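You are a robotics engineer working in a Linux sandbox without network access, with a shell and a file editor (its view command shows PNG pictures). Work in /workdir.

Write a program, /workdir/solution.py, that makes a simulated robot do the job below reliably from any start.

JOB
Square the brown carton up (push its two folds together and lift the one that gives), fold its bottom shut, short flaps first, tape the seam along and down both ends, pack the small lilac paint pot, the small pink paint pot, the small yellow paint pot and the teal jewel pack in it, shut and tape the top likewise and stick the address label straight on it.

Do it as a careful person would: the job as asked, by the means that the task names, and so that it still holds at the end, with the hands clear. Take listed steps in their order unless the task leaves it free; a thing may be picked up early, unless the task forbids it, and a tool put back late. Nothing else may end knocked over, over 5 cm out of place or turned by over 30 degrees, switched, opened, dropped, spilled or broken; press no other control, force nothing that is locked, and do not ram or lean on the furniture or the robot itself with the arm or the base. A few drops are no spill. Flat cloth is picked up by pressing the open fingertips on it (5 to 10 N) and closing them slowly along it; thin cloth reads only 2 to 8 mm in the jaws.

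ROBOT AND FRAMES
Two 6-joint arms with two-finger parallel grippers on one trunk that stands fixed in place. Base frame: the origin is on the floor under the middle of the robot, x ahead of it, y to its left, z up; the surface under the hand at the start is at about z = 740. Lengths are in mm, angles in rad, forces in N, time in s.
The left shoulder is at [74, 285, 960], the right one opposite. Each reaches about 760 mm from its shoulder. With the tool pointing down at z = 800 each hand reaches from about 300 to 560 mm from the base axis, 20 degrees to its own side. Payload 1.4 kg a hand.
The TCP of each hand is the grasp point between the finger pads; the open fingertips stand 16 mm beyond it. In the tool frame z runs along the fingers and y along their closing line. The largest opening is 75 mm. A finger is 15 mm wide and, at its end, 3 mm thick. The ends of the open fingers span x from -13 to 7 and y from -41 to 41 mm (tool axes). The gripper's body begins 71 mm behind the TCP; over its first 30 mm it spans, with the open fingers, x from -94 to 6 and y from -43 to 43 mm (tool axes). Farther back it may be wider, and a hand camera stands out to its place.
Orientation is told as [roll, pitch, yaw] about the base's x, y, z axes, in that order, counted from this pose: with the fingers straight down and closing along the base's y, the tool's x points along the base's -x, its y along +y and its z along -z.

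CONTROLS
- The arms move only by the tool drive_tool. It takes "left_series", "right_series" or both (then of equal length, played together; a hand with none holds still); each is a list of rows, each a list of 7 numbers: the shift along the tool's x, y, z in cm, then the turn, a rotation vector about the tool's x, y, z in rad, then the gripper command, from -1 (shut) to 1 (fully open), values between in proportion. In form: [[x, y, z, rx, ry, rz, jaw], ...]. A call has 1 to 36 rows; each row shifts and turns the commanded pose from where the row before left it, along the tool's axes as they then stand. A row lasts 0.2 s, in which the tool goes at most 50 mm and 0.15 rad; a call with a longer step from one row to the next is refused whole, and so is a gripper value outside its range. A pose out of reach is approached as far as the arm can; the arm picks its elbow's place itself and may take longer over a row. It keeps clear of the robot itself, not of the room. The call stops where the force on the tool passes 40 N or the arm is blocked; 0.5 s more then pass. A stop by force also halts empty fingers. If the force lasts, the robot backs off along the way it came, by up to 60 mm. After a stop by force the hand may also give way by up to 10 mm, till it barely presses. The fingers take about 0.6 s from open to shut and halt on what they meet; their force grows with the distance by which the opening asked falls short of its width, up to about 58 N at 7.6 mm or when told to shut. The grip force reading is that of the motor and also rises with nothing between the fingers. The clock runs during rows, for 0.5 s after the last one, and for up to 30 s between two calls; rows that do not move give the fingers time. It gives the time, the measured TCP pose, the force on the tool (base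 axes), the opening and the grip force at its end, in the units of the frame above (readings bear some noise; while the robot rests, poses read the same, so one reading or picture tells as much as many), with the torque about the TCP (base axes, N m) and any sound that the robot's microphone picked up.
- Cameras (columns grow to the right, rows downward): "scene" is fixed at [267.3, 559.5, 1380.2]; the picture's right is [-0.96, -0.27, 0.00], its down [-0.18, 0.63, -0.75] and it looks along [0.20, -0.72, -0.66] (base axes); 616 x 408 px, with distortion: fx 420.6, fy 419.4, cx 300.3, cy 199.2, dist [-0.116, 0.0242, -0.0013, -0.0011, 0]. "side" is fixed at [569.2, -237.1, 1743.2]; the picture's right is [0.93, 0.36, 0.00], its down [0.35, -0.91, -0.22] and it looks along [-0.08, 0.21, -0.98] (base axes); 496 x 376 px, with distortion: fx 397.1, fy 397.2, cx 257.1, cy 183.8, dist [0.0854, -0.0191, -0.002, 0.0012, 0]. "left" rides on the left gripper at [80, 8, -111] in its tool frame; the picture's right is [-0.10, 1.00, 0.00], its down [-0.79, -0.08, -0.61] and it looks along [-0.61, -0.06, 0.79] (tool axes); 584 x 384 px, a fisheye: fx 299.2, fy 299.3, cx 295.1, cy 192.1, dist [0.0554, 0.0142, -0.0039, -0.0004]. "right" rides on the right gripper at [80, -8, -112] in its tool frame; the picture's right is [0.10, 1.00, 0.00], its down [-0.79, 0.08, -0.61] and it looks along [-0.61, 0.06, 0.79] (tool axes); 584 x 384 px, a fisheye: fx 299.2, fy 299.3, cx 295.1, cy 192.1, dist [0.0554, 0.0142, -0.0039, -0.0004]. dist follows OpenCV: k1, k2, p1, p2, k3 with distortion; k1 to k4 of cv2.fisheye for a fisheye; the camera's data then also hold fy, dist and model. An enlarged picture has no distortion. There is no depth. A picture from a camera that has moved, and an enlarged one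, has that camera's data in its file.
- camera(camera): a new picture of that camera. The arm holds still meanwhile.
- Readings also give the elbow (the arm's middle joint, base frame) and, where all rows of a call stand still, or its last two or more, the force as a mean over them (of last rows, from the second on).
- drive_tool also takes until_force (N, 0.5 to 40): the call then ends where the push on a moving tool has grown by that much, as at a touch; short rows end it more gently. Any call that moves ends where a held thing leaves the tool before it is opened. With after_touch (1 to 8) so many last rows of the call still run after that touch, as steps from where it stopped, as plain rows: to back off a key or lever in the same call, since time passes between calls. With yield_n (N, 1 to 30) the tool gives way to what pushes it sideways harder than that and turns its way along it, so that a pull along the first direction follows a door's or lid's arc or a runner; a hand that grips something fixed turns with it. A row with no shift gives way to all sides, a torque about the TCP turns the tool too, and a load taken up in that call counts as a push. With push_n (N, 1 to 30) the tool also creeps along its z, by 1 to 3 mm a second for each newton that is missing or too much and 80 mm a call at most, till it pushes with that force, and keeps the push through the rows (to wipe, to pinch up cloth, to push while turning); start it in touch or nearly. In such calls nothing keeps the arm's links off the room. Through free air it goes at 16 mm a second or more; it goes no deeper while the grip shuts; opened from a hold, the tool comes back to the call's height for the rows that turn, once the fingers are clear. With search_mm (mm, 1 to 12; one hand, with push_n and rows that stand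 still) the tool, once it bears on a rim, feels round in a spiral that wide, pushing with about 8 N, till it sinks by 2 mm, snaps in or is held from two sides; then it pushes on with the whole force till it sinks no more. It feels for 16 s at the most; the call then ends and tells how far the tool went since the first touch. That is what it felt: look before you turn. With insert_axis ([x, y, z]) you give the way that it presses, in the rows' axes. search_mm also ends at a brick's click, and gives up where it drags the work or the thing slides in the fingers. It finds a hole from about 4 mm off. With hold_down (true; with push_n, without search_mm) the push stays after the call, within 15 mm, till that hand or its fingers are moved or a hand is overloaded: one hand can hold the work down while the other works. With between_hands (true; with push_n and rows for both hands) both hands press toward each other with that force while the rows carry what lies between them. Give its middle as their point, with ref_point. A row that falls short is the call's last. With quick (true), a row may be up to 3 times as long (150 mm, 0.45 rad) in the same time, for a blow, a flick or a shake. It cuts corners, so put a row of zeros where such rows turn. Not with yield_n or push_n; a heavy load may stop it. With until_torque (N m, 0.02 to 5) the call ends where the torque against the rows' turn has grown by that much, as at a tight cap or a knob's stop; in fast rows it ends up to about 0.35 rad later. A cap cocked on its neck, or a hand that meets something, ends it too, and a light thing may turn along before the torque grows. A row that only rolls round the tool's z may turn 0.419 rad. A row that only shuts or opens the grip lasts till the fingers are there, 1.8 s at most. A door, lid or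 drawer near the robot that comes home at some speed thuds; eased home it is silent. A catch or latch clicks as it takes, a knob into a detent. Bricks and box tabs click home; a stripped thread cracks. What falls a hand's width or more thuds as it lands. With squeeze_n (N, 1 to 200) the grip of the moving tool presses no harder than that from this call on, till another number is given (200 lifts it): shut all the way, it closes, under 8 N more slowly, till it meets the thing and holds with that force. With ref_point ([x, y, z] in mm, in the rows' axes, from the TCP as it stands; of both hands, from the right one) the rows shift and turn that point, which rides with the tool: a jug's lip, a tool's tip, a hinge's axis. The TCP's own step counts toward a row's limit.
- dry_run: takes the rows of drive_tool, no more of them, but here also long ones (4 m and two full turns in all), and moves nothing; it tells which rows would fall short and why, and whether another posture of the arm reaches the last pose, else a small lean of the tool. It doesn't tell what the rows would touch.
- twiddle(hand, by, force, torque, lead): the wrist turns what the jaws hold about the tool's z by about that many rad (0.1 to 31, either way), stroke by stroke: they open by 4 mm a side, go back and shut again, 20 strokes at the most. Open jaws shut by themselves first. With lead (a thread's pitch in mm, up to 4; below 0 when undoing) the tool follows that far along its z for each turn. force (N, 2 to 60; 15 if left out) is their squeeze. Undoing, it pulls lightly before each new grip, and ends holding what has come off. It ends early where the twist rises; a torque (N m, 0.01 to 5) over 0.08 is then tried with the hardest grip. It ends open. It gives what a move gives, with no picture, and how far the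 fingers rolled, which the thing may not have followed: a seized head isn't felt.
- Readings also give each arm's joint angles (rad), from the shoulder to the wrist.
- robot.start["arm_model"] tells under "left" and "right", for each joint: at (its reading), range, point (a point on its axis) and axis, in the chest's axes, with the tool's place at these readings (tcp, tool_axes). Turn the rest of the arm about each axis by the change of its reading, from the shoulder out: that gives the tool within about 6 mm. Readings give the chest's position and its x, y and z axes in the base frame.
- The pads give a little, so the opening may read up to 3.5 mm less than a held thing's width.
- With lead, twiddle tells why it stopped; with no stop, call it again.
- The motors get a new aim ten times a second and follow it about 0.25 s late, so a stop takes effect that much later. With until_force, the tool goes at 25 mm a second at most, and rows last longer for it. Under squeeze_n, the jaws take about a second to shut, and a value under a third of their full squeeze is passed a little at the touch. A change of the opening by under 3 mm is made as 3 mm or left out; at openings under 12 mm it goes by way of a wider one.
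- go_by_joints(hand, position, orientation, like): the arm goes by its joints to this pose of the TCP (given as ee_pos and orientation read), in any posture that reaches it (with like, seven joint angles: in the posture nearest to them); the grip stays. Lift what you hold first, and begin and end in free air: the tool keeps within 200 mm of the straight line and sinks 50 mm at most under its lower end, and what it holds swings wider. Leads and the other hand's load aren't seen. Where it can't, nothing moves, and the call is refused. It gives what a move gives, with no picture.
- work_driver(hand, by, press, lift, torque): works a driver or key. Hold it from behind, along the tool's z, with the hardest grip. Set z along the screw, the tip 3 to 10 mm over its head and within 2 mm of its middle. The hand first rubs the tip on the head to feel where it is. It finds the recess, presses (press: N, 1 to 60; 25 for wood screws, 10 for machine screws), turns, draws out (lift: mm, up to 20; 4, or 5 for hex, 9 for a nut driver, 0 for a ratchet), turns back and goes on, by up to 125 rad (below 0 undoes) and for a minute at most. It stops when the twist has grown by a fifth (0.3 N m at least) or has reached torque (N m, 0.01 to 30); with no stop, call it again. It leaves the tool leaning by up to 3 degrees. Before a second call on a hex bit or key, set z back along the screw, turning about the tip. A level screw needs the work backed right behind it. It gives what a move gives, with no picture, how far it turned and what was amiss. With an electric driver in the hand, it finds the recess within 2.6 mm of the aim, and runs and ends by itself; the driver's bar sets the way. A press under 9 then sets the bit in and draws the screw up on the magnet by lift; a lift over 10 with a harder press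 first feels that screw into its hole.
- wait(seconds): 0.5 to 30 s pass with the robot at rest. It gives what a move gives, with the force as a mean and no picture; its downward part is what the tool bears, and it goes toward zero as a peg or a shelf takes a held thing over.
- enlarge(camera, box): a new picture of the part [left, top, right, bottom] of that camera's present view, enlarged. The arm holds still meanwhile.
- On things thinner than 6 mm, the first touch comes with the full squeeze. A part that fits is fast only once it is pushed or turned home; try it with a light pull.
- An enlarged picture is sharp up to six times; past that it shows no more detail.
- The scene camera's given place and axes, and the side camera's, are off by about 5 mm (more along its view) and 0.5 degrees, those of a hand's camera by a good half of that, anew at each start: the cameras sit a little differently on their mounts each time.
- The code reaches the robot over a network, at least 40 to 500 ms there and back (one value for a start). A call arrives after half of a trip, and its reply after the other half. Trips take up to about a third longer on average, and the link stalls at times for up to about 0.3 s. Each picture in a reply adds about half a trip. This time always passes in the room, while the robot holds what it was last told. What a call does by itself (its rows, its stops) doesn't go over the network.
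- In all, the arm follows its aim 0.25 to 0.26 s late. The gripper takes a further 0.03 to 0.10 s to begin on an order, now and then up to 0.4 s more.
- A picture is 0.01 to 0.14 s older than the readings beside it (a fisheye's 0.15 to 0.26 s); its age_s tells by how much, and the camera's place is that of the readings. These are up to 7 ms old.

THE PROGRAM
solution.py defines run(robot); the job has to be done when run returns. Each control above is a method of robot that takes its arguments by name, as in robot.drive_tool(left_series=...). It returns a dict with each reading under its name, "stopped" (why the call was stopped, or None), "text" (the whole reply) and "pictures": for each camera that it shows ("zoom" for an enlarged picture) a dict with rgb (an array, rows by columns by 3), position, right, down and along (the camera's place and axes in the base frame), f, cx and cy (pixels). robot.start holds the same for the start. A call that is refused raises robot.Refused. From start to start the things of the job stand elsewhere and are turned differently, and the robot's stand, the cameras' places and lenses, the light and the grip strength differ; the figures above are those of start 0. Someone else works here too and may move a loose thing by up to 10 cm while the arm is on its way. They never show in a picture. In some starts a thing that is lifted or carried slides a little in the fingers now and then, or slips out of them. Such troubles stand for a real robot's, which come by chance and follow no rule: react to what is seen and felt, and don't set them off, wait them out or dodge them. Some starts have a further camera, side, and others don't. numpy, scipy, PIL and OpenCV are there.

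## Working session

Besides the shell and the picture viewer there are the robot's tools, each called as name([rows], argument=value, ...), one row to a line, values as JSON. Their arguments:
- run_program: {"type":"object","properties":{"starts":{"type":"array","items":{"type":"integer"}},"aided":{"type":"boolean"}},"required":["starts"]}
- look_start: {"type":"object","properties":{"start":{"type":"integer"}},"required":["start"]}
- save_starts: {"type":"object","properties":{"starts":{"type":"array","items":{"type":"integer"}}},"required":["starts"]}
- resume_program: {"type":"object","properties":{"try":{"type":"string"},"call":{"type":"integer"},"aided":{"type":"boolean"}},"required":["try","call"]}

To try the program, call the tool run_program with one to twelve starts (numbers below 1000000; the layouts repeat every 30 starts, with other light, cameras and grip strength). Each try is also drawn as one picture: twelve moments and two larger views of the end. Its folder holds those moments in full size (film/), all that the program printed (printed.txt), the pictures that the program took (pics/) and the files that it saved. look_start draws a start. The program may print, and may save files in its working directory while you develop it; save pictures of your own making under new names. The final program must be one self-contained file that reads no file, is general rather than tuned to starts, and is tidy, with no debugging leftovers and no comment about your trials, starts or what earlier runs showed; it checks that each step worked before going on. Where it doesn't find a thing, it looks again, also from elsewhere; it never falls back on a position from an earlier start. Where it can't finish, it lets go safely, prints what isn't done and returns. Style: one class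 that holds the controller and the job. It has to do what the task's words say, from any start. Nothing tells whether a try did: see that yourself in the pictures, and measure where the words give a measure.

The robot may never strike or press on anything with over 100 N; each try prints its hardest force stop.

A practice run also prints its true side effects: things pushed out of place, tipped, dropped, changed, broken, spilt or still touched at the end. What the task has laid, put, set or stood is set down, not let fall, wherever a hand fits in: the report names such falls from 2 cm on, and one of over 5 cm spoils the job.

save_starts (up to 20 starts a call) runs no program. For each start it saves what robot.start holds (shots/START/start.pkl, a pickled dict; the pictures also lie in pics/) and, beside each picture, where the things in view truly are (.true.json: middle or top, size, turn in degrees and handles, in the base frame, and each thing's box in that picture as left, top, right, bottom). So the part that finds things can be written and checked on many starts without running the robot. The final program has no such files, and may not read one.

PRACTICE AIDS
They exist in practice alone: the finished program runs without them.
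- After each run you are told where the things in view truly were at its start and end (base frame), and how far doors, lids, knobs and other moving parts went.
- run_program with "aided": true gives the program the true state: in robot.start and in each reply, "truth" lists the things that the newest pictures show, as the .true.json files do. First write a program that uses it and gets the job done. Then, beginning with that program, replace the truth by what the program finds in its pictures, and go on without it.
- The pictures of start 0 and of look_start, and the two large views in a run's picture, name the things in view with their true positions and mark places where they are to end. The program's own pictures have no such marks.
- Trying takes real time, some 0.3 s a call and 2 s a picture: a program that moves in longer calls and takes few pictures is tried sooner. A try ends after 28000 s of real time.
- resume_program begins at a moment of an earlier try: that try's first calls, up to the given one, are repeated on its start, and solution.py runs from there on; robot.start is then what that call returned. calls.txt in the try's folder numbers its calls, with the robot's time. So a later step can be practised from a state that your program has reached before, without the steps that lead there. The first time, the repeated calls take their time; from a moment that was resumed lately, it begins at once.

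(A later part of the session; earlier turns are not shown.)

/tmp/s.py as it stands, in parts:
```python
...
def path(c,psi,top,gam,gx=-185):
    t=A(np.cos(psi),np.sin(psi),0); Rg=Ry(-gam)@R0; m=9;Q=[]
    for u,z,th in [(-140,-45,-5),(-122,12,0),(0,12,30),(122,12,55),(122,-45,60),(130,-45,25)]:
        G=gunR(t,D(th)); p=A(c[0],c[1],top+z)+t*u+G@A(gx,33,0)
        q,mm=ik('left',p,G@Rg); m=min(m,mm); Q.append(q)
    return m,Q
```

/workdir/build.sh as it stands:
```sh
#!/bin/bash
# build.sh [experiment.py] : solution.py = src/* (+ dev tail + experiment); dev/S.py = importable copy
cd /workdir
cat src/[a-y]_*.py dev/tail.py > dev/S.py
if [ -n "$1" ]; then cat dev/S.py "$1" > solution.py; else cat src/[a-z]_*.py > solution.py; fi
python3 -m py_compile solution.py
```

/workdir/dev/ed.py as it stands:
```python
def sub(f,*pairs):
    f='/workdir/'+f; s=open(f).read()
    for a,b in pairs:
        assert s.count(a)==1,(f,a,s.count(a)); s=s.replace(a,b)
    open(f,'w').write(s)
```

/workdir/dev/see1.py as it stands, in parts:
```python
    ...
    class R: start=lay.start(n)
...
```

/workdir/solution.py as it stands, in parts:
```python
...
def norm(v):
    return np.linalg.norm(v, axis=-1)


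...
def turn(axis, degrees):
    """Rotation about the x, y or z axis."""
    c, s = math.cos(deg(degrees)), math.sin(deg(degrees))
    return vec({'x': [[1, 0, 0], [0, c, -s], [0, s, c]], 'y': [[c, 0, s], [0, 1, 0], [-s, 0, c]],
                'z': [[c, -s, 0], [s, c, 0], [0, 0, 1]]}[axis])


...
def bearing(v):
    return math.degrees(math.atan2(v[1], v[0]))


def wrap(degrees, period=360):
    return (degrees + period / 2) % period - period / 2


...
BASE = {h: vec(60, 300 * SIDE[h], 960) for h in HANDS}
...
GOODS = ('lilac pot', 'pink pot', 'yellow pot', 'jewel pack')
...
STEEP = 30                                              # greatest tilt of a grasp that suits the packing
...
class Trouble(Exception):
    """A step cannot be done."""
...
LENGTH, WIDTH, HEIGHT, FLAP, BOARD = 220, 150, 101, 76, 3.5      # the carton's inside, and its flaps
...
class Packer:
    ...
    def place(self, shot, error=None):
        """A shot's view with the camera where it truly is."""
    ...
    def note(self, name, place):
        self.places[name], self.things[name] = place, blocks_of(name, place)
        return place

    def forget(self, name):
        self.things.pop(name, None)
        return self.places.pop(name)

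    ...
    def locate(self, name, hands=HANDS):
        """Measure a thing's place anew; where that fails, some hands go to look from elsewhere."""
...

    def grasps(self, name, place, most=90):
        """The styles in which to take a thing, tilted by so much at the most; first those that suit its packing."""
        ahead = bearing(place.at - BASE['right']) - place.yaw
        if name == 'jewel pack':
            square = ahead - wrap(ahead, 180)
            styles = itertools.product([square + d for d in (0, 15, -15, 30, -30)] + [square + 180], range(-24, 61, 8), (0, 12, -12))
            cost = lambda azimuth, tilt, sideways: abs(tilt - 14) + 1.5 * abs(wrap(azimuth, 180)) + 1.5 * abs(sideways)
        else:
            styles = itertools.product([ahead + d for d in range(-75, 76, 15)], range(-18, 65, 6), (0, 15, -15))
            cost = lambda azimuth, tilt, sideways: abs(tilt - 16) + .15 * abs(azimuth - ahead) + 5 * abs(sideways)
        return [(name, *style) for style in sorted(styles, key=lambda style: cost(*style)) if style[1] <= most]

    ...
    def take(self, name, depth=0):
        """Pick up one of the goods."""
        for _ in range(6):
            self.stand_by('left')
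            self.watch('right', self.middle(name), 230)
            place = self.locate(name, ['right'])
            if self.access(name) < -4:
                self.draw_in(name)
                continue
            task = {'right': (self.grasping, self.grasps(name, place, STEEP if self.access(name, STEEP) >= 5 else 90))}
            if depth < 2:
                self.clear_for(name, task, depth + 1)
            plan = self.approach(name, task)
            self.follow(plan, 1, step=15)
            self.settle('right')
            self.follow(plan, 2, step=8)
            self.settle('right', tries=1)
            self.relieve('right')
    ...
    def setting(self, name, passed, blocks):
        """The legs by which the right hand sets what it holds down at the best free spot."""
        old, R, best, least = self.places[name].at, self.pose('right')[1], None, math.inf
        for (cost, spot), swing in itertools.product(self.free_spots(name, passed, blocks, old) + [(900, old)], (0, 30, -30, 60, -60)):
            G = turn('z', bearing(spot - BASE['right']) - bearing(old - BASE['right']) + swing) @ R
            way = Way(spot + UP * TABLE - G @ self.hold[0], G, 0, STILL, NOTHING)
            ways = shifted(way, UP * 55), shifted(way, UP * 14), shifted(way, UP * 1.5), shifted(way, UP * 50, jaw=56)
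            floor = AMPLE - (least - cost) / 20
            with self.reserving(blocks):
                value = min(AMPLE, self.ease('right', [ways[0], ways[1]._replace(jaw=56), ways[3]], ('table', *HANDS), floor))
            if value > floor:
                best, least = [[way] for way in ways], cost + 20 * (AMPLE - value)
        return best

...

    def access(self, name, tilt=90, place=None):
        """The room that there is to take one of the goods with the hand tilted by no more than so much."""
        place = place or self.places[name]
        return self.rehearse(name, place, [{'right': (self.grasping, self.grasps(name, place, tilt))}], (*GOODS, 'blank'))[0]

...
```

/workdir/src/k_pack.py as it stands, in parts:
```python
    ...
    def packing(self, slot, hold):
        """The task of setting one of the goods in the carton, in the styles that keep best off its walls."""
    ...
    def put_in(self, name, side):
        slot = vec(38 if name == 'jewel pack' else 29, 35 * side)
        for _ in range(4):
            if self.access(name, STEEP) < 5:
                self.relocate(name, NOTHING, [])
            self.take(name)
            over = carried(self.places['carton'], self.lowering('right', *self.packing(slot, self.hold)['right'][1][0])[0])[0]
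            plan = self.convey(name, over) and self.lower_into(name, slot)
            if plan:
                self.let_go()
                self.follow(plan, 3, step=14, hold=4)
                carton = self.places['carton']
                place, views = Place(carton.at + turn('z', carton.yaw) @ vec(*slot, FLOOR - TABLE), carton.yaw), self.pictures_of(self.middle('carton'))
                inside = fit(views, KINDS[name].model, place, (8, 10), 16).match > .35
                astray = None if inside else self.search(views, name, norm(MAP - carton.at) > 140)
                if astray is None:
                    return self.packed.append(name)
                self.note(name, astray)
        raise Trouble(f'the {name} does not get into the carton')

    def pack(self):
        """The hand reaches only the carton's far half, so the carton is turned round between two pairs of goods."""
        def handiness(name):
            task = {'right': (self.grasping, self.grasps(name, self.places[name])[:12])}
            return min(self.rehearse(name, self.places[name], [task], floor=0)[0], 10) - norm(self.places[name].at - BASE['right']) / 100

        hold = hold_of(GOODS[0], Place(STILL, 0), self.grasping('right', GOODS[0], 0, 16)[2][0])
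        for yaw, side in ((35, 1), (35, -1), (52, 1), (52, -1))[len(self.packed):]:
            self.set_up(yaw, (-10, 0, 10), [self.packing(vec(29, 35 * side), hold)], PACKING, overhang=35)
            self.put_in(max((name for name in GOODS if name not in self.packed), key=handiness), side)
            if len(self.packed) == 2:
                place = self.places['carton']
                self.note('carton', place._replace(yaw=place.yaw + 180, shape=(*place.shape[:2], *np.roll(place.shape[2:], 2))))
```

```bash
cd /workdir; cat src/b_see.py
```

```text
# ---------------------------------------------------------------- finding things

# Log red/green and log blue/green of each colour, counted from the table's, and how far they may be off.
COLOURS = {'green': (0, 0, .11, .09), 'brown': (.42, -.2, .19, .19), 'lilac': (.38, .6, .25, .28),
           'pink': (.88, .48, .32, .24), 'yellow': (.33, -1.5, .25, .8), 'teal': (-.8, .17, .55, .2),
           'red': (1.05, .08, .42, .22), 'plain': (.18, .11, .12, .12)}
MAP_LOW, MAP_STEP, MAP_SIZE = vec(80, -620), 4, (250, 330)
MAP = grid(vec(*MAP_LOW, 0), vec(0, MAP_STEP, 0), vec(MAP_STEP, 0, 0), *MAP_SIZE[::-1])
Place = namedtuple('Place', 'at yaw shape match doubt', defaults=((), 1, None))


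def tints(rgb):
    logs = np.log(cv2.GaussianBlur(rgb.astype(np.float32), (0, 0), .6) + 3)
    return np.dstack([logs[..., 0] - logs[..., 1], logs[..., 2] - logs[..., 1], logs[..., 1]])


def table_tint(pictures):
    pixels = np.vstack([tints(rgb)[::4, ::4].reshape(-1, 3) for rgb in pictures])
    return np.median(pixels[(abs(pixels[:, 0] + .25) < .15) & (pixels[:, 1] < -.02) & (pixels[:, 2] > 4)], 0).astype(np.float32)


def likeness(tint, colour):
    """How much (0 to 1) each pixel is of a colour; 'dark' and 'white' are kinds of plain."""
    if colour in ('dark', 'white'):
        light = np.clip(tint[..., 2] / .3 + 2.5, 0, 1)
        return (1 - light) * likeness(tint * .5 + (.09, .055, 0), 'plain') if colour == 'dark' else light * likeness(tint, 'plain')
    red, blue, by_red, by_blue = COLOURS[colour]
    like = np.clip(2 - 1.5 * np.hypot((tint[..., 0] - red) / by_red, (tint[..., 1] - blue) / by_blue), 0, 1)
    return like if colour not in ('green', 'brown') else like * np.clip(tint[..., 2] / .2 + 7, 0, 1)


def in_view(view, points, pixels):
    inside = (pixels >= 1).all(-1) & (pixels < vec(view.rgb.shape[1::-1]) - 2).all(-1)
    return inside & (unit(points - view.at) @ view.R[:, 2] > .3)


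def votes(views, colour, z):
    """A map of the plane at height z: positive where the views show the colour, negative where they show another."""
    points, total, weight = MAP + z * UP, 0, .5
    for view in views:
        pixels = project(view, points)
        tint, seen = lookup(view.tint, pixels), in_view(view, points, pixels)
        like = likeness(tint, colour)
        other = np.maximum(likeness(tint, 'green'), .4 * (1 - likeness(tint, 'dark'))) * (1 - like)
        total, weight = total + seen * (like - other), weight + seen * (like + other)
    return (total / weight).astype(np.float32)


def scout(views, marks, yaws, allowed):
    """The likeliest places for a pattern of (colour, height, points) among the allowed cells of the map."""
    maps = [np.pad(votes(views, colour, z), 100, constant_values=-1) for colour, z, _ in marks]
    scores = np.zeros((len(yaws), *MAP_SIZE), np.float32)
    for yaw, score in zip(yaws, scores):
        for plane, (_, _, points) in zip(maps, marks):
            for i, j in (vec(points) @ turn('z', yaw)[:2, :2].T / MAP_STEP + 100.5).astype(int):
                score += plane[i:i + MAP_SIZE[0], j:j + MAP_SIZE[1]] / len(points) / len(marks)
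    best = np.where(allowed, scores.max(0), -1)
    for _ in range(3):
        cell = np.unravel_index(best.argmax(), MAP_SIZE)
        yield Place(MAP[cell], yaws[scores[:, cell[0], cell[1]].argmax()], (), best[cell])
        best[norm(MAP - MAP[cell]) < 70] = -1


def outline(faces):
    """Points all round each face (faces by points by 3)."""
    count = max(1, 40 // faces.shape[1])
    shares = ((np.arange(count) + .5) / count)[:, None]
    sides = faces[:, :, None] + (np.roll(faces, -1, 1) - faces)[:, :, None] * shares
    return sides.reshape(len(faces), -1, 3)


def edges(view, colour, faces, reach):
    """Where the picture has the silhouette of some faces: which outline points show, their normals, and by how
    many pixels the edge lies outside of each (nan where there is none)."""
    points, corners = outline(faces), project(view, faces)
    pixels, count = project(view, points), points.shape[1] // faces.shape[1]
    along = (project(view, points + np.repeat(np.roll(faces, -1, 1) - faces, count, 1) * .01) - pixels) * 100 / count
    spaced = np.diff((np.cumsum(norm(along), 1) / 4).astype(int), axis=1, prepend=0) > 0
    mask = np.zeros(view.rgb.shape[:2], np.uint8)
    for ends, sides in zip(corners, pixels.reshape(*corners.shape[:2], count, 2)):
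        ring = np.concatenate([ends[:, None], sides], 1).reshape(-1, 2)
        cv2.fillPoly(mask, [np.round(ring * 8).astype(np.int32)], 1, shift=3)
    mask = cv2.morphologyEx(mask, cv2.MORPH_CLOSE, disc(3))
    normals = unit(along + 1e-9)[..., ::-1] * (1, -1)
    side = (lookup(mask, pixels - 2.5 * normals, cv2.INTER_NEAREST).astype(int)
            - lookup(mask, pixels + 2.5 * normals, cv2.INTER_NEAREST))
    shown = spaced & (side != 0) & in_view(view, points, pixels + 4 * normals) & in_view(view, points, pixels - 4 * normals)
    normals = (normals * side[..., None])[shown]
    if not shown.any():
        return shown, normals, np.zeros(0)
    steps = np.arange(-reach - 3, reach + 4)
    line = pixels[shown][:, None] + normals[:, None] * steps[:, None]
    tint = lookup(view.tint, line)
    like = likeness(tint, colour)
    hidden = likeness(tint, 'dark') * (colour != 'white') + ~in_view(view, points[shown][:, None], line)
    window = np.lib.stride_tricks.sliding_window_view(like, 7, 1)
    drop = (window[..., :3].sum(-1) - window[..., 4:].sum(-1)) / 3
    best = (drop - .3 * abs(steps[3:-3]) / reach).argmax(1)
    rows = np.arange(len(best))
    rgb = lookup(view.rgb, line)[rows[:, None], best[:, None] + np.arange(7)].astype(float)
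    change = (np.diff(rgb, axis=1) * (rgb[:, 5:] - rgb[:, :2]).mean(1, keepdims=True)).sum(-1).clip(0) ** 2 + 1e-6
    offsets = steps[best] + change @ (np.arange(6) + .5) / change.sum(1)
    offsets[(drop[rows, best] < .4) | (hidden[rows, best + 5] + hidden[rows, best + 6] > .6)] = np.nan
    clear = hidden[:, reach:reach + 7].sum(1) < 1
    if colour != 'white':
        clear &= likeness(tint[:, :reach + 2], 'white').mean(1) < .7
    shown[shown] = clear
    return shown, normals[clear], offsets[clear]


def nudged(place, step):
    """A place moved by a step in x, y, yaw and the numbers of its shape."""
    return place._replace(at=place.at + vec(*step[:2], 0), yaw=place.yaw + step[2], shape=vec(place.shape) + step[3:])


def posed(model, place):
    return [(colour, faces @ turn('z', place.yaw).T + place.at) for colour, faces in model(*place.shape)]


def edge_terms(views, model, place, reach):
    """Weighted equations from the edges within reach (mm) of a model's silhouettes: their slopes by the place and
    by their view's pose, their offsets and their views; last, the share of the outline that lies on edges,
    for which views that hardly show the thing count little."""
    count = 3 + len(place.shape)
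    rows, tally = [np.zeros((0, count + 8))], np.zeros((len(views), 2))
    others = [posed(model, nudged(place, step)) for step in np.eye(count) * .01]
    for k, (colour, faces) in enumerate(posed(model, place)):
        points = outline(faces)
        moves = vec([outline(other[k][1]) - points for other in others]) * 100
        for index, view in enumerate(views):
            scale = view.f[0] / norm(points.mean((0, 1)) - view.at)
            pixels = int(np.clip(reach * scale, 2, 24))
            shown, normals, offsets = edges(view, colour, faces, pixels)
            found = np.isfinite(offsets)
            tally[index] += (abs(offsets) < max(2, 3 * scale)).sum(), len(offsets)
            if found.any():
                at, offsets = points[shown][found], offsets[found]
                shifted = project(view, at + np.eye(3)[:, None] * .1) - project(view, at)
                slope = (shifted * normals[found]).sum(-1).T * 10
                weight = 1 / np.sqrt((1 + (3 * offsets / pixels) ** 2) * (1 + len(at) / 20)) / max(1, pixels / 4)
                terms = np.c_[(moves[:, shown][:, found] * slope).sum(-1).T, -slope, np.cross(slope, at - view.at), offsets]
                rows.append(np.c_[terms * weight[:, None], np.full(len(at), index)])
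    rows, (hits, total) = np.vstack(rows), np.where(tally[:, 0] > .15 * tally[:, 1], 1, .25) @ tally
    return rows[:, :count], rows[:, count:-2], rows[:, -2], rows[:, -1].astype(int), hits / (total + 4)


def fit(views, model, place, spread, reach=None):
    """Refine a place by laying the model's silhouettes on the pictures' edges.

    model(*shape) gives (colour, faces) pairs in the thing's frame; spread is how far x and y, the yaw and each
    number of the shape may be off.
    """
    spread, moved = vec(spread[0], *spread), 0
    for share in (1, 1, .7, .5, .35, .25, 0, 0):
        own, _, offsets, _, match = edge_terms(views, model, place, max(3, (reach or 1.5 * spread[0]) * share))
        doubt = np.linalg.inv(own.T @ own + np.diag(spread ** -2))
        step = doubt @ (own.T @ offsets - moved / spread ** 2)
        place, moved = nudged(place, step), moved + step
    return place._replace(match=match, doubt=np.sqrt(np.diag(doubt)))


def ring(radius, x=0, y=0, count=12):
    angles = np.arange(count) * 2 * math.pi / count
    return np.c_[x + radius * np.cos(angles), y + radius * np.sin(angles)]


def lattice(xs, ys):
    return vec(list(itertools.product(xs, ys)))


def flat(points, z):
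    return np.c_[points, np.full(len(points), z)][None]


def slab(x0, x1, y0, y1, low, high):
    """The faces of a box."""
    plan = [(x0, y0), (x1, y0), (x1, y1), (x0, y1)]
    sides = [[(*a, low), (*b, low), (*b, high), (*a, high)] for a, b in zip(plan, plan[1:] + plan[:1])]
    return np.vstack([flat(plan, high), sides])


LENGTH, WIDTH, HEIGHT, FLAP, BOARD = 220, 150, 101, 76, 3.5      # the carton's inside, and its flaps
RIM = {'bottom': TABLE + FLAP + HEIGHT, 'top': TABLE + 2 + HEIGHT}      # of the long flaps' hinges, by the end that is up
BOTTOM_UP, UPRIGHT = (RIM['bottom'], 90, 90, 90, 90, 90), (RIM['top'], 90, 0, 0, 0, 0)      # shapes, with the bottom shut


def walls(opening):
    """For each wall of the carton's cross-section, a long one first: its ends and its outward normal."""
    along, across = vec(LENGTH, 0, 0), WIDTH * heading(180 - opening)
    corners = -along / 2 + vec([0 * along, along, along + across, across])
    return [(a, b, np.cross(unit(b - a), UP)) for a, b in zip(corners, np.roll(corners, -1, 0))]


def lying_carton(opening):
    """x runs from the middle of the wall that it lies on toward the fold that stays down."""
    depth = (HEIGHT / 2 + FLAP) * UP
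    faces = vec([vec([a - depth, b - depth, b + depth, a + depth]) + out * BOARD for a, b, out in walls(opening)])
    return [('brown', faces[..., [0, 2, 1]] + UP * (TABLE + BOARD + .8))]


def standing_carton(rim, opening, *flaps):
    """The flaps at the upper end, in the order: right, far, left, near, as seen along x."""
    faces = []
    for k, ((a, b, out), angle) in enumerate(zip(walls(opening), flaps)):
        hinge, slot = UP * (rim - 4 * (k % 2)), unit(b - a) * 2
        tip = hinge + FLAP * (UP * math.cos(deg(angle)) - out * math.sin(deg(angle)))
        faces += [vec([a + UP * TABLE, b + UP * TABLE, b + hinge, a + hinge]) + out * BOARD,
                  vec([a + slot + hinge, b - slot + hinge, b - slot + tip, a + slot + tip]) + out * BOARD * .7]
    return [('brown', vec(faces) - WIDTH / 2 * heading(180 - opening))]


def lying_blocks(opening):
    shift, rise = WIDTH * heading(180 - opening)[:2]
    return [((min(shift, 0) - 114, -127, TABLE), (max(shift, 0) + 114, 127, TABLE + 9 + rise))]


def standing_blocks(rim, opening, *flaps):
    shear, long, short = abs(heading(opening)[0]) * WIDTH / 2, heading(min(flaps[::2])), heading(min(flaps[1::2]))
    x, y = 114 + shear + FLAP * max(0, -short[1]), 79 + FLAP * max(0, -long[1])
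    return [((-x, -y, TABLE), (x, y, rim + 2 + FLAP * max(0, long[0], short[0])))]


# For each kind of thing: its pattern, the yaws to try, its model, how far its yaw and shape may be off from one
# look to the next, the blocks (low, high) that it fills, and the least share of its outline that has to match.
Kind = namedtuple('Kind', 'marks yaws model spread blocks least', defaults=[.5])
KINDS = {f'{colour} pot': Kind([(colour, 778, ring(10)), ('white', 778, ring(20))], [0],
                               lambda colour=colour: [(colour, flat(ring(16, count=20), 778.5))], (.01,),
                               lambda: [((-21, -21, TABLE), (21, 21, 778))]) for colour in ('lilac', 'pink', 'yellow')}
KINDS['jewel pack'] = Kind(
    [('teal', 766, lattice((-31, 31), (-18, 0, 18))), ('teal', 750, lattice((-28, 0, 28), (-15, 15)))], range(0, 180, 10),
    lambda: [('teal', slab(-35, 35, -22.5, 22.5, TABLE, 766))], (8,), lambda: [((-35, -23, TABLE), (35, 23, 766))], .38)
KINDS['label'] = Kind(
    [('white', 815, lattice((-52, -25, 0, 25, 52), (-33, 33))),
     ('dark', 815, np.vstack([lattice((-15, 20, 55), (-48, 48)), lattice([70], (-30, 0, 30))]))], range(-60, 80, 6),
    lambda: [('white', flat([(-58, -38.5), (58, -38.5), (58, 38.5), (-58, 38.5)], 815.5))], (4,),
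    lambda: [((-36, -60, TABLE), (88, 60, 815)), ((-57, -38, 813), (0, 38, 816))], .28)
KINDS['tape gun'] = Kind(
    [('red', 795, ring(24, -105, 60)), ('red', 772, lattice(range(-285, -170, 20), (28, 38)))], range(-40, 130, 4),
    lambda: [('red', flat(ring(37, -105, 60, 20), 794)), ('red', slab(-293, -164.5, 23.5, 43.5, 752, 786))], (4,),
    lambda: [((-295, 22, TABLE), (-160, 44, 786)), ((-160, 5, TABLE), (-50, 114, 798)), ((-60, -13, TABLE), (13, 50, 795))])
KINDS['blank'] = Kind(
    [('brown', 748, lattice(range(-248, 110, 43), (-114, 0, 114))),
     ('green', TABLE, np.vstack([lattice(range(-248, 110, 43), (-140, 140)), lattice((-275, 125), range(-100, 101, 40))]))],
    range(30, 210, 4), lying_carton, (4, 3), lying_blocks)
KINDS['carton'] = Kind(None, None, standing_carton, (5, .01, 3, 8, 8, 8, 8), standing_blocks)
KINDS['upended carton'] = Kind(None, None, lambda: [('brown', slab(-100, 78, -78.5, 78.5, TABLE, 967))], (5,),
                               lambda: [((-102, -80, TABLE), (80, 80, 968))])
KINDS['card'] = Kind(
    [('white', 755, lattice([7], range(-200, 201, 40))), ('white', 960, lattice([150], range(-200, 201, 40))),
     ('green', TABLE, np.vstack([lattice([-12], range(-200, 201, 40)), lattice((0, 20), (-228, 228))]))], range(-40, 90, 3),
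    lambda: [('white', vec([[(0, -213, 746), (168, -213, 983), (168, 213, 983), (0, 213, 746)]]))], (4,),
    lambda: [((x - 2, -214, TABLE), (175, 214, TABLE + 6 + (x + 28) * 1.41)) for x in range(0, 168, 28)], .2)


def blocks_of(name, place):
    return [block(place.at, turn('z', place.yaw), *box) for box in KINDS[name].blocks(*place.shape)]


HANDLE, ROLLER = vec(-197, 33, 765), vec(0, 0, 769)      # in the frame of the lying gun
GUN_GRIP = HANDLE - 5 * UP, aim(180, -1)                 # the left hand's pose on it, once it has sagged
GUN_TILTS = 5, 15, 25, -5, 35, -15
FLOOR = TABLE + 2 * BOARD + .5


def held_gun(pitch, rise):
    return [(colour, (faces - HANDLE) @ turn('y', pitch).T + HANDLE + rise * UP) for colour, faces in KINDS['tape gun'].model()]


def cargo_of(name, place, pose):
    """Points all round a thing, in the axes of the tool that holds it."""
    points = shell(blocks_of(name, place))
    return np.c_[(points[:, :3] - pose[0]) @ pose[1], points[:, 3]]


def gun_cargo(p, R):
    return cargo_of('tape gun', Place(STILL, 0), (p, R))


def hold_of(name, place, pose):
    """The middle of a thing's foot and points all round it, in the axes of the tool that holds it."""
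    return (place.at + TABLE * UP - pose[0]) @ pose[1], cargo_of(name, place, pose)


def bottom_is_up(views, place):
    """Whether the standing carton shows the orange tape along its upper face."""
    for view in views:
        blues = []
        for lane in ((-6, 0, 6), (-60, -48, 48, 60)):
            points = place.at + np.insert(lattice(range(-96, 97, 8), lane), 2, RIM['bottom'], 1)[None] @ turn('z', place.yaw).T
            pixels = project(view, points)
            tint = lookup(view.tint, pixels)[in_view(view, points, pixels)]
            blues.append(tint[(tint[:, 0] > .3) & (tint[:, 1] < 0), 1])
        if min(map(len, blues)) > 25 and np.median(blues[1]) - np.median(blues[0]) > .27:
            return True
    return False


def table_frame(views):
    """The near right corner of the green table top, its yaw and its width."""
    green = cv2.morphologyEx((votes(views, 'green', TABLE) > .5).astype(np.uint8), cv2.MORPH_OPEN, disc(2))
    patches = ndimage.label(green)[0]
    points = MAP_LOW + MAP_STEP * np.argwhere((np.bincount(patches.ravel())[patches] > 600) & (patches > 0))
    if len(points) < 3000:
        raise Trouble('the table is not seen')
    hull = points[spatial.ConvexHull(points).vertices]

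    def hugging(yaw):
        own = hull @ turn('z', yaw)[:2, :2]
        return sum(np.ptp(own[own[:, k] < own[:, k].min() + 8, 1 - k]) for k in (0, 1))

    yaws = np.arange(-20, 65, .5)
    scores = vec([hugging(yaw) for yaw in yaws])
    yaw = yaws[scores > scores.max() * .97].mean()
    own = hull @ turn('z', yaw)[:2, :2]
    return Place(turn('z', yaw) @ vec(*own.min(0) - 2, 0), yaw, (np.ptp(own[:, 1]) + 4,))
```

```bash
cd /workdir; cat > /tmp/p1.py <<'EOF'
import sys; sys.path.insert(0,'dev')
from ed import sub
sub('src/g_goods.py',
('''    def grasps(self, name, place, most=90):
        """The styles in which to take a thing, tilted by so much at the most; first those that suit its packing."""
        ahead = bearing(place.at - BASE['right']) - place.yaw
        if name == 'jewel pack':
            square = ahead - wrap(ahead, 180)
            styles = itertools.product([square + d for d in (0, 15, -15, 30, -30)] + [square + 180], range(-24, 61, 8), (0, 12, -12))
''','''    def grasps(self, name, place, neat=False):
        """The styles in which to take a thing, first those that suit its packing; neat ones are steep and square to its faces."""
        ahead = bearing(place.at - BASE['right']) - place.yaw
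        if name == 'jewel pack':
            skews, leans = ((0, 180), [0]) if neat else ((0, 15, -15, 30, -30, 180), (0, 12, -12))
            styles = itertools.product([ahead - wrap(ahead, 180) + skew for skew in skews], range(-24, 61, 8), leans)
'''),
('''if style[1] <= most]''','''if style[1] <= STEEP or not neat]'''),
('''self.grasps(name, place, STEEP if self.access(name, STEEP) >= 5 else 90))}''','''self.grasps(name, place, neat=self.access(name, neat=True) >= 5))}'''),
('''    def access(self, name, tilt=90, place=None):
        """The room that there is to take one of the goods with the hand tilted by no more than so much."""
''','''    def access(self, name, neat=False, place=None):
        """The room that there is to take one of the goods."""
'''),
('''self.grasps(name, place, tilt))}], (*GOODS''','''self.grasps(name, place, neat))}], (*GOODS'''),
('''            G = turn('z', bearing(spot - BASE['right']) - bearing(old - BASE['right']) + swing) @ R
''','''            G = turn('z', bearing(spot - BASE['right']) + 90 - bearing(R[:, 1]) + swing) @ R
'''))
sub('src/k_pack.py',
('''            if self.access(name, STEEP) < 5:
''','''            if self.access(name, neat=True) < 5:
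'''),
('''                self.note(name, astray)
        raise Trouble(f'the {name} does not get into the carton')
''','''                self.note(name, astray)
            elif self.fallen_in(name):
                print(f'The {name} has slipped out over the carton, and is taken to lie in it.')
                self.forget(name)
                return self.packed.append(name)
        raise Trouble(f'the {name} does not get into the carton')

    def fallen_in(self, name):
        """Whether one of the goods that has slipped out near the carton is seen in it, or else nowhere round it."""
        carton = self.places['carton']
        if norm(self.places[name].at - carton.at) > 200:
            return False
        with contextlib.suppress(Trouble):
            x, y, _ = (self.locate(name, ['right']).at - carton.at) @ turn('z', carton.yaw)
            return abs(x) < LENGTH / 2 and abs(y) < WIDTH / 2
        return True
'''))
EOF
python3 /tmp/p1.py; grep -n "access(\|STEEP\|grasps(" src/*.py; ./build.sh; cp v/final_114.py solution.py; cat dev/ideal.py
```

```text
src/b_const.py:32:STEEP = 30                                              # greatest tilt of a grasp that suits the packing
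src/g_goods.py:13:    def grasps(self, name, place, neat=False):
src/g_goods.py:23:        return [(name, *style) for style in sorted(styles, key=lambda style: cost(*style)) if style[1] <= STEEP or not neat]
src/g_goods.py:37:        best, most, before = None, -8, self.access(name)
src/g_goods.py:41:            after = self.access(name, place=end) if gap > 0 else before
src/g_goods.py:66:            if self.access(name) < -4:
src/g_goods.py:69:            task = {'right': (self.grasping, self.grasps(name, place, neat=self.access(name, neat=True) >= 5))}
src/g_goods.py:188:    def access(self, name, neat=False, place=None):
src/g_goods.py:191:        return self.rehearse(name, place, [{'right': (self.grasping, self.grasps(name, place, neat))}], (*GOODS, 'blank'))[0]
src/g_goods.py:199:                later = self.access(name)
src/g_goods.py:200:            if later < min(self.access(name) - 3, 9) or name in self.in_the_way(NOTHING, blocks):
src/k_pack.py:96:            if self.access(name, neat=True) < 5:
src/k_pack.py:130:            task = {'right': (self.grasping, self.grasps(name, self.places[name])[:12])}
"""python3 ../dev/ideal.py [layouts] [-v] : the whole job with an ideal robot; reports reach and clearance problems"""
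from see1 import *
import see1, io
def _fit(views,model,place,spread,reach=None):
    f=sys._getframe(1).f_code.co_name
    return place._replace(match=0 if f=='label_on_feeder' else 1-.01*(len(place.shape)==6 and (place.shape[2]==5)+(place.shape[4]==5))-(len(place.shape)==2 and place.shape[0]!=0)*.1)
import S as SS
SS.fit=_fit; SS.bottom_is_up=lambda *a: False
class Ideal(Dev):
    verbose=None; t=0
    def call(s,control,**k):
        s.t+=k.get('seconds',.3); s.reply=dict(s.reply,t=s.t); return s.reply
    def pose(s,h): return s.goal[h][:2]
    def width(s,h): return s.goal[h].jaw or (21.8 if h=='left' else 43)
    def look(s,n): return make_view(n,s.robot.start['pictures'][n])
    def track(s,v,name): return s.places[name]._replace(doubt=None)
    def settle(s,*h,**k): s.t+=1.2
    def save(s,name=''): pass
    def play(s,plans,**k):
        st=[f.name for f in traceback.extract_stack() if f.filename.endswith('S.py') and f.name not in('move','g','_follow','follow','swing_to','attempt')]
        leg=[f.frame.f_locals['leg'] for f in __import__('inspect').stack(0) if f.function=='_follow']
        free='travel' in st or 'convey' in st; worst={}
        for steps in zip(*plans.values()):
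            for h,(c,w,b) in zip(plans,steps): s.command[h],s.goal[h],s.bias[h]=c,w,b
            for h,(c,w,b) in zip(plans,steps):
                q,m=s.solve(h,w); names=['table','chest','shoulder','arm']+[n for n,bs in s.things.items() for _ in bs]; g=s.gaps(h,q,Way(),() if free else ('table',))
                qc=inverse(h,*c)[0]; cb=body(chain(h,qc),w.jaw); o=HANDS[h=='left']; ob=body(chain(o,inverse(o,*s.command[o])[0]),s.goal[o].jaw)
                for n,v in list(zip(names,g))+[('margin',100*m+2),('cmdchest',clearance(cb,CHEST).min()+8),('cmdarm',(spatial.distance.cdist(cb[:,:3],ob[:,:3])-cb[:,3:]-ob[:,3]).min())]:
                    if v<0 and (free or n not in (s.working,'blank','carton') and not(n=='table' and s.cargo[h] is not None)) and v<worst.get((h,n),0): worst[h,n]=v
        worst={k:v for k,v in worst.items() if v<{'blank':-8,'arm':-29}.get(k[1],-3) or k[1] in('margin','cmdarm','cmdchest')}
        if worst: s.out.append(f' !{[n for n in st if n not in ("travel","approach","position")][-1]}{leg or ""} '+' '.join(f'{h[0]}:{n}{v:.0f}' for (h,n),v in worst.items()))
        s.t+=.2*len(next(iter(plans.values())))+.8; s.heard+='rip'+'snap'*(getattr(s,'stop',None) is not None and tuple(s.stop[:3:2])==(132,25)); s.reply=dict(s.reply,t=s.t)
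    def approach(s,name,*a,**k): s.working=name; return super().approach(name,*a,**k)
    def choose_station(s,name,*a,**k):
        t=time.process_time(); r=Packer.choose_station(s,name,*a,**k); f=[x.name for x in traceback.extract_stack() if x.name not in('g','position','set_up','choose_station')][-1]
        v=s.rehearse(name,r[0],a[2],GOODS)[0]
        if r[0] is not s.places[name] or v<8 or time.process_time()-t>4: s.out.append(f'{f[-5:]}{brief(r[0])}{min(v,14):.0f}'+('' if r[1] is r[0] else ' via'+brief(r[1]))+('' if r[0] is not s.places[name] else ' stay')+(f' cpu{time.process_time()-t:.0f}' if time.process_time()-t>4 else ''))
        return r
    def stage(s,st):
        r=Packer.stage(s,st); s.out.append('%.1f'%r[0]) if r[0]<1 else 0; return r
    def tell_apart(s,st):
        s.forget('blank' if 'blank' in st else 'upended carton'); s.note('carton',st['carton']); [s.watch(h,s.middle('carton'),400) for h in HANDS]; return 'carton'
    def draw_in(s,name):
        p=s.places[name]; h0={h:s.goal[h].p for h in HANDS}; s.legs=None; super().draw_in(name); s.note(name,p._replace(at=p.at+s.drawn*(1,1,0))); s.out.append('drawn '+name+brief(p)+brief(s.places[name]))
    def follow(s,plan,leg,*a,**k):
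        for l in plan.values():
            if len(l)==5 and len(l[3])==3: s.drawn=l[3][-1].p-l[2][0].p
        return super().follow(plan,leg,*a,**k)
    def feel_gun(s): s.hold_gun(vec(-199,33.7,759.5),aim(180,3)); return True
    def relocate(s,name,*a): p=s.places[name]; r=super().relocate(name,*a); s.out.append('reloc '+name.split()[0]+'(%d %d>%d %d)'%(*p.at[:2],*s.places[name].at[:2])); return r
STEPS=[('erect',),('close_bottom',),('flip',),('pack',),('close_top',),('stick_label',),('return_gun',)]
def setup(n):
    s,_=mapped(n,Ideal); s.out=[]; s.working=None; s.packed=[]; s.heard=''; s.gun_grip=GUN_GRIP; s.stop=None; s.closed={'bottom':0,'top':0}; s.slips=0; s.label_skew=None; s.depth=0; s.gun_home=s.places['tape gun']
    s.things['room'][0]=block(s.table.at,turn('z',s.table.yaw),(-900,-500,0),(1500,2,2000))
    for h in HANDS: s.goal[h]=PARK[h]._replace(jaw=OPEN,force=STILL); s.command[h]=PARK[h][:2]
    s.close_bottom=lambda:s.close('bottom',s.turning(),50); s.close_top=lambda:s.close('top',s.labelling())
    return s
def job(n):
    s=setup(n); t0=time.process_time()
    for step in STEPS:
        try: getattr(s,step[0])(*step[1:])
        except Exception as e:
            s.out.append(f'FAILED {step[0]} {e!r} '+str([(f.name,f.lineno) for f in traceback.extract_tb(e.__traceback__) if f.name!='g'][-4:])); break
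    return f'== {n}: sim {s.t:.0f} cpu {time.process_time()-t0:.0f}: '+'; '.join(k for k,_ in itertools.groupby(s.out)).replace(';   !','\n   !')
if __name__=='__main__':
    ns=[int(a) for a in sys.argv[1:] if a.isdigit()] or LAYS
    for r in pmap(job,ns): print(r)
```

```bash
cd /workdir/v; export OMP_NUM_THREADS=1; timeout 570 python3 ../dev/ideal.py 12 8 10 5 2>&1 | cut -c1-900
```

```text
== 12: sim 1279 cpu 200: erect(350 144 101°)-7 via(369 218 142°) cpu118; reloc pink(462 -84>540 -200); erect(350 144 101°)-7 cpu56; erect(400 94 101°)14; horts(400 45 95°)14; longs(400 45 28°)14; 0.9; h_gun(360 528 85°)14; pack(405 10 35°)14; reloc lilac(599 -68>540 -200); pack(405 10 52°)14; 0.4; 0.9; reloc jewel(647 -184>540 -200); drawn yellow pot(751 -80 -2°)(705 -133 -2°); reloc yellow(750 -80>540 -200); horts(500 20 90°)14; longs(400 45 28°)14; 0.8
== 8: sim 1217 cpu 31: erect(400 5 103°)14 cpu7; reloc lilac(391 -262>320 -400); reloc yellow(267 -148>360 -340); horts(400 19 90°)14; longs(400 19 28°)14; 0.8; h_gun(408 439 70°)14; pack(380 -41 35°)14; pack(380 -41 52°)14; 0.4; 0.9; reloc jewel(438 -359>400 -340); horts(500 19 85°)14; longs(400 19 28°)14; 0.8
== 10: sim 1165 cpu 38: erect(450 30 111°)7 cpu14; erect(450 30 111°)7 stay; horts(400 2 90°)14; longs(425 27 28°)14; 0.8; h_gun(433 414 70°)14; pack(405 -58 35°)14; pack(405 -58 52°)14; 0.4; 0.9; reloc jewel(578 -411>480 -420); horts(500 -23 85°)13; longs(425 27 28°)14; 0.8
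== 5: sim 1219 cpu 45: erect(425 31 95°)13 cpu21; reloc yellow(341 -266>360 -320); reloc pink(471 -241>420 -400); reloc jewel(259 -111>320 -420); horts(400 20 90°)14; longs(400 20 28°)14; 0.8;  !draw_longs[4] l:cmdarm-1 r:cmdarm-1; h_gun(408 440 70°)14; pack(380 -40 35°)14; pack(380 -40 52°)14; 0.4; 0.9; horts(500 -5 85°)14; longs(400 20 28°)14; 0.8;  !draw_longs[4] l:cmdarm-0 r:cmdarm-0
```

```bash
cd /workdir; ./build.sh; cp solution.py v/final_121.py; grep -n "open(\|pickle\|log(" solution.py | grep -v "np.log" | head; (cd v; export OMP_NUM_THREADS=1; nohup python3 ../dev/ideal.py 0 1 2 3 4 6 7 9 11 13 24 > mock121.txt 2>&1 &)
```

```text
(no output)
```

run_program(starts=[138,139,140,141,142,143,144,145,146,147,148,149])

```text
start 138: the program ran to its end; ended at 1378 s after 836 calls; force stops 0; side effects: none; picture: runs/121_start138/film.png
truly, at the start (base frame, mm): brown carton middle [509.0, -22.0, 742.0], turned -100.0 degrees; small lilac paint pot middle [370.0, -329.0, 759.0], turned 95.0 degrees; brown carton inside top [465.0, -14.0, 818.0], turned -100.0 degrees; small pink paint pot middle [297.0, -229.0, 759.0], turned -137.0 degrees; small yellow paint pot middle [472.0, -331.0, 759.0], turned 10.0 degrees; teal jewel pack middle [389.0, -432.0, 753.0], turned 148.0 degrees; address label middle [496.0, -452.0, 815.0], turned -97.0 degrees; brown carton front bottom flap middle [421.0, -7.0, 742.0], turned to 0.0 degrees (shut 90.0, open 0.0); brown carton left bottom flap middle [431.0, 27.0, 748.0], turned to 0.0 degrees (shut 90.0, open 0.0); brown carton back bottom flap middle [396.0, -155.0, 751.0], turned to 0.0 degrees (shut 90.0, open 0.0); brown carton left wall middle [515.0, 13.0, 748.0], turned to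 2.0 degrees (shut 90.0, open 0.0); brown carton back wall middle [483.0, -170.0, 751.0], turned to 178.0 degrees (shut 90.0, open 0.0); red tape gun middle [481.0, 215.0, 769.0], turned 8.0 degrees; label feeder middle [522.0, -455.0, 777.0], turned -97.0 degrees; brown carton left top flap middle [599.0, -2.0, 748.0], turned to 0.0 degrees (shut 90.0, open 0.0); brown carton front top flap middle [596.0, -37.0, 742.0], turned to 0.0 degrees (shut 90.0, open 0.0)
truly, at the end (base frame, mm): brown carton middle [434.0, -67.0, 792.0], turned -154.0 degrees; address label middle [421.0, -21.0, 845.0], turned -64.0 degrees; label feeder middle [522.0, -455.0, 777.0], turned -97.0 degrees; brown carton right wall middle [299.0, -47.0, 792.0], turned to 88.8 degrees (shut 90.0, open 0.0); brown carton right top flap middle [333.0, -30.0, 838.0], turned to 91.6 degrees (shut 90.0, open 0.0); brown carton back wall middle [366.0, 70.0, 792.0], turned to 91.2 degrees (shut 90.0, open 0.0); red tape gun middle [482.0, 213.0, 769.0], turned 7.0 degrees; brown carton back top flap middle [382.0, 36.0, 843.0], turned to 90.3 degrees (shut 90.0, open 0.0); brown carton front top flap middle [418.0, -33.0, 843.0], turned to 90.3 degrees (shut 90.0, open 0.0)
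truly, parts that move: brown carton front bottom flap turns from 90 (shut) to 0 (open) degrees: 0 at the start, 0 to 90.6 on the way, 90 at the end; brown carton left bottom flap turns from 90 (shut) to 0 (open) degrees: 0 at the start, 0 to 165.6 on the way, 89.8 at the end; brown carton back bottom flap turns from 90 (shut) to 0 (open) degrees: 0 at the start, -0.2 to 90.3 on the way, 90 at the end; brown carton left wall turns from 90 (shut) to 0 (open) degrees: 2 at the start, 2 to 135 on the way, 88.8 at the end; brown carton back wall turns from 90 (shut) to 0 (open) degrees: 178 at the start, 45 to 178 on the way, 91.2 at the end; brown carton left top flap turns from 90 (shut) to 0 (open) degrees: 0 at the start, -1.5 to 149.1 on the way, 90 at the end; brown carton front top flap turns from 90 (shut) to 0 (open) degrees: 0 at the start, 0 to 90.3 on the way, 90.3 at the end; brown carton back top flap turns from 90 (shut) to 0 (open) degrees: 0 at the start, -1.7 to 90.4 on the way, 90.3 at the end
The parcel is packed, taped and labelled.

start 139: the program ran to its end; ended at 1532 s after 941 calls; force stops 0; side effects: none; picture: runs/121_start139/film.png
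truly, at the start (base frame, mm): brown carton middle [517.0, 100.0, 742.0], turned -88.0 degrees; small lilac paint pot middle [349.0, -116.0, 759.0], turned 124.0 degrees; brown carton inside top [472.0, 99.0, 818.0], turned -88.0 degrees; small pink paint pot middle [490.0, -359.0, 759.0], turned -137.0 degrees; small yellow paint pot middle [417.0, -242.0, 759.0], turned -101.0 degrees; teal jewel pack middle [385.0, -327.0, 753.0], turned 141.0 degrees; address label middle [607.0, -231.0, 815.0], turned -99.0 degrees; brown carton front bottom flap middle [428.0, 98.0, 742.0], turned to 0.0 degrees (shut 90.0, open 0.0); brown carton back bottom flap middle [432.0, -52.0, 751.0], turned to 0.0 degrees (shut 90.0, open 0.0); brown carton left bottom flap middle [431.0, 133.0, 748.0], turned to 0.0 degrees (shut 90.0, open 0.0); brown carton back wall middle [521.0, -50.0, 751.0], turned to 178.0 degrees (shut 90.0, open 0.0); brown carton left wall middle [516.0, 135.0, 748.0], turned to 2.0 degrees (shut 90.0, open 0.0); label feeder middle [633.0, -235.0, 777.0], turned -99.0 degrees; brown carton left top flap middle [601.0, 137.0, 748.0], turned to 0.0 degrees (shut 90.0, open 0.0); brown carton front top flap middle [605.0, 102.0, 742.0], turned to 0.0 degrees (shut 90.0, open 0.0); brown carton back top flap middle [610.0, -47.0, 751.0], turned to 0.0 degrees (shut 90.0, open 0.0)
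truly, at the end (base frame, mm): brown carton middle [429.0, -63.0, 792.0], turned -160.0 degrees; address label middle [415.0, -21.0, 845.0], turned -70.0 degrees; red tape gun middle [458.0, 324.0, 769.0], turned 10.0 degrees; brown carton back wall middle [372.0, 80.0, 792.0], turned to 91.7 degrees (shut 90.0, open 0.0); brown carton back top flap middle [385.0, 44.0, 843.0], turned to 90.3 degrees (shut 90.0, open 0.0); brown carton right top flap middle [331.0, -16.0, 838.0], turned to 91.1 degrees (shut 90.0, open 0.0); brown carton right wall middle [295.0, -30.0, 792.0], turned to 88.3 degrees (shut 90.0, open 0.0); brown carton front top flap middle [416.0, -27.0, 843.0], turned to 90.3 degrees (shut 90.0, open 0.0)
truly, parts that move: brown carton front bottom flap turns from 90 (shut) to 0 (open) degrees: 0 at the start, -1.5 to 90.5 on the way, 90 at the end; brown carton back bottom flap turns from 90 (shut) to 0 (open) degrees: 0 at the start, -1.5 to 90.3 on the way, 90 at the end; brown carton left bottom flap turns from 90 (shut) to 0 (open) degrees: 0 at the start, 0 to 164.2 on the way, 89.7 at the end; brown carton back wall turns from 90 (shut) to 0 (open) degrees: 178 at the start, 45 to 178 on the way, 91.7 at the end; brown carton left wall turns from 90 (shut) to 0 (open) degrees: 2 at the start, 2 to 135 on the way, 88.3 at the end; brown carton left top flap turns from 90 (shut) to 0 (open) degrees: 0 at the start, -1.6 to 163.1 on the way, 91.6 at the end; brown carton front top flap turns from 90 (shut) to 0 (open) degrees: 0 at the start, -4.3 to 90.4 on the way, 90.3 at the end; brown carton back top flap turns from 90 (shut) to 0 (open) degrees: 0 at the start, 0 to 90.5 on the way, 90.3 at the end
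The parcel is packed, taped and labelled.

start 140: the program ran to its end; ended at 1709 s after 797 calls; force stops 0; side effects: none; picture: runs/121_start140/film.png
truly, at the start (base frame, mm): brown carton middle [468.0, 110.0, 742.0], turned -95.0 degrees; small lilac paint pot middle [425.0, -227.0, 759.0], turned 95.0 degrees; brown carton inside top [423.0, 115.0, 818.0], turned -95.0 degrees; small pink paint pot middle [504.0, -353.0, 759.0], turned 108.0 degrees; small yellow paint pot middle [345.0, -191.0, 759.0], turned 84.0 degrees; teal jewel pack middle [366.0, -338.0, 753.0], turned -40.0 degrees; address label middle [612.0, -308.0, 815.0], turned -125.0 degrees; brown carton front bottom flap middle [379.0, 119.0, 742.0], turned to 0.0 degrees (shut 90.0, open 0.0); brown carton right bottom flap middle [365.0, -66.0, 744.0], turned to -0.0 degrees (shut 90.0, open 0.0); brown carton back bottom flap middle [365.0, -30.0, 751.0], turned to 0.0 degrees (shut 90.0, open 0.0); brown carton left bottom flap middle [386.0, 153.0, 748.0], turned to 0.0 degrees (shut 90.0, open 0.0); brown carton right wall middle [450.0, -74.0, 744.0], turned to 2.0 degrees (shut 90.0, open 0.0); brown carton back wall middle [453.0, -39.0, 751.0], turned to 178.0 degrees (shut 90.0, open 0.0); brown carton left wall middle [471.0, 145.0, 748.0], turned to 2.0 degrees (shut 90.0, open 0.0); brown carton back top flap middle [542.0, -47.0, 751.0], turned to 0.0 degrees (shut 90.0, open 0.0); label feeder middle [634.0, -323.0, 777.0], turned -125.0 degrees
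truly, at the end (base frame, mm): brown carton middle [430.0, -58.0, 792.0], turned -159.0 degrees; address label middle [415.0, -17.0, 845.0], turned -70.0 degrees; red tape gun middle [483.0, 337.0, 769.0], turned 10.0 degrees; brown carton back wall middle [373.0, 84.0, 792.0], turned to 91.3 degrees (shut 90.0, open 0.0); brown carton back top flap middle [386.0, 49.0, 843.0], turned to 90.3 degrees (shut 90.0, open 0.0); brown carton right top flap middle [332.0, -12.0, 839.0], turned to 90.0 degrees (shut 90.0, open 0.0); brown carton right wall middle [296.0, -26.0, 792.0], turned to 88.7 degrees (shut 90.0, open 0.0); brown carton front top flap middle [416.0, -23.0, 843.0], turned to 90.2 degrees (shut 90.0, open 0.0)
truly, parts that move: brown carton front bottom flap turns from 90 (shut) to 0 (open) degrees: 0 at the start, -1.5 to 90.6 on the way, 90 at the end; brown carton right bottom flap turns from 90 (shut) to 0 (open) degrees: -0 at the start, -0 to 167.8 on the way, 89.7 at the end; brown carton back bottom flap turns from 90 (shut) to 0 (open) degrees: 0 at the start, -1.4 to 90.3 on the way, 90 at the end; brown carton left bottom flap turns from 90 (shut) to 0 (open) degrees: 0 at the start, 0 to 164.5 on the way, 89.8 at the end; brown carton right wall turns from 90 (shut) to 0 (open) degrees: 2 at the start, 2 to 135 on the way, 88.7 at the end; brown carton back wall turns from 90 (shut) to 0 (open) degrees: 178 at the start, 45 to 178 on the way, 91.3 at the end; brown carton left wall turns from 90 (shut) to 0 (open) degrees: 2 at the start, 2 to 135 on the way, 88.7 at the end; brown carton back top flap turns from 90 (shut) to 0 (open) degrees: 0 at the start, -1.3 to 90.5 on the way, 90.3 at the end
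The parcel is packed, taped and labelled.

start 141: the program ran to its end; ended at 1392 s after 827 calls; force stops 0; side effects: none; picture: runs/121_start141/film.png
truly, at the start (base frame, mm): brown carton middle [416.0, 211.0, 742.0], turned -45.0 degrees; small lilac paint pot middle [644.0, -261.0, 759.0], turned 129.0 degrees; brown carton inside top [384.0, 179.0, 818.0], turned -45.0 degrees; small pink paint pot middle [723.0, -94.0, 759.0], turned -72.0 degrees; small yellow paint pot middle [608.0, -55.0, 759.0], turned 83.0 degrees; teal jewel pack middle [601.0, -195.0, 753.0], turned 138.0 degrees; address label middle [748.0, 13.0, 815.0], turned -45.0 degrees; brown carton left bottom flap middle [331.0, 175.0, 748.0], turned to 0.0 degrees (shut 90.0, open 0.0); brown carton front bottom flap middle [353.0, 148.0, 742.0], turned to 0.0 degrees (shut 90.0, open 0.0); brown carton left wall middle [391.0, 236.0, 748.0], turned to 2.0 degrees (shut 90.0, open 0.0); brown carton left top flap middle [451.0, 296.0, 748.0], turned to 0.0 degrees (shut 90.0, open 0.0); brown carton back bottom flap middle [459.0, 42.0, 751.0], turned to 0.0 degrees (shut 90.0, open 0.0); brown carton front top flap middle [479.0, 274.0, 742.0], turned to 0.0 degrees (shut 90.0, open 0.0); brown carton back wall middle [522.0, 105.0, 751.0], turned to 178.0 degrees (shut 90.0, open 0.0); red tape gun middle [264.0, 354.0, 769.0], turned 55.0 degrees; brown carton right bottom flap middle [487.0, 20.0, 744.0], turned to -0.0 degrees (shut 90.0, open 0.0)
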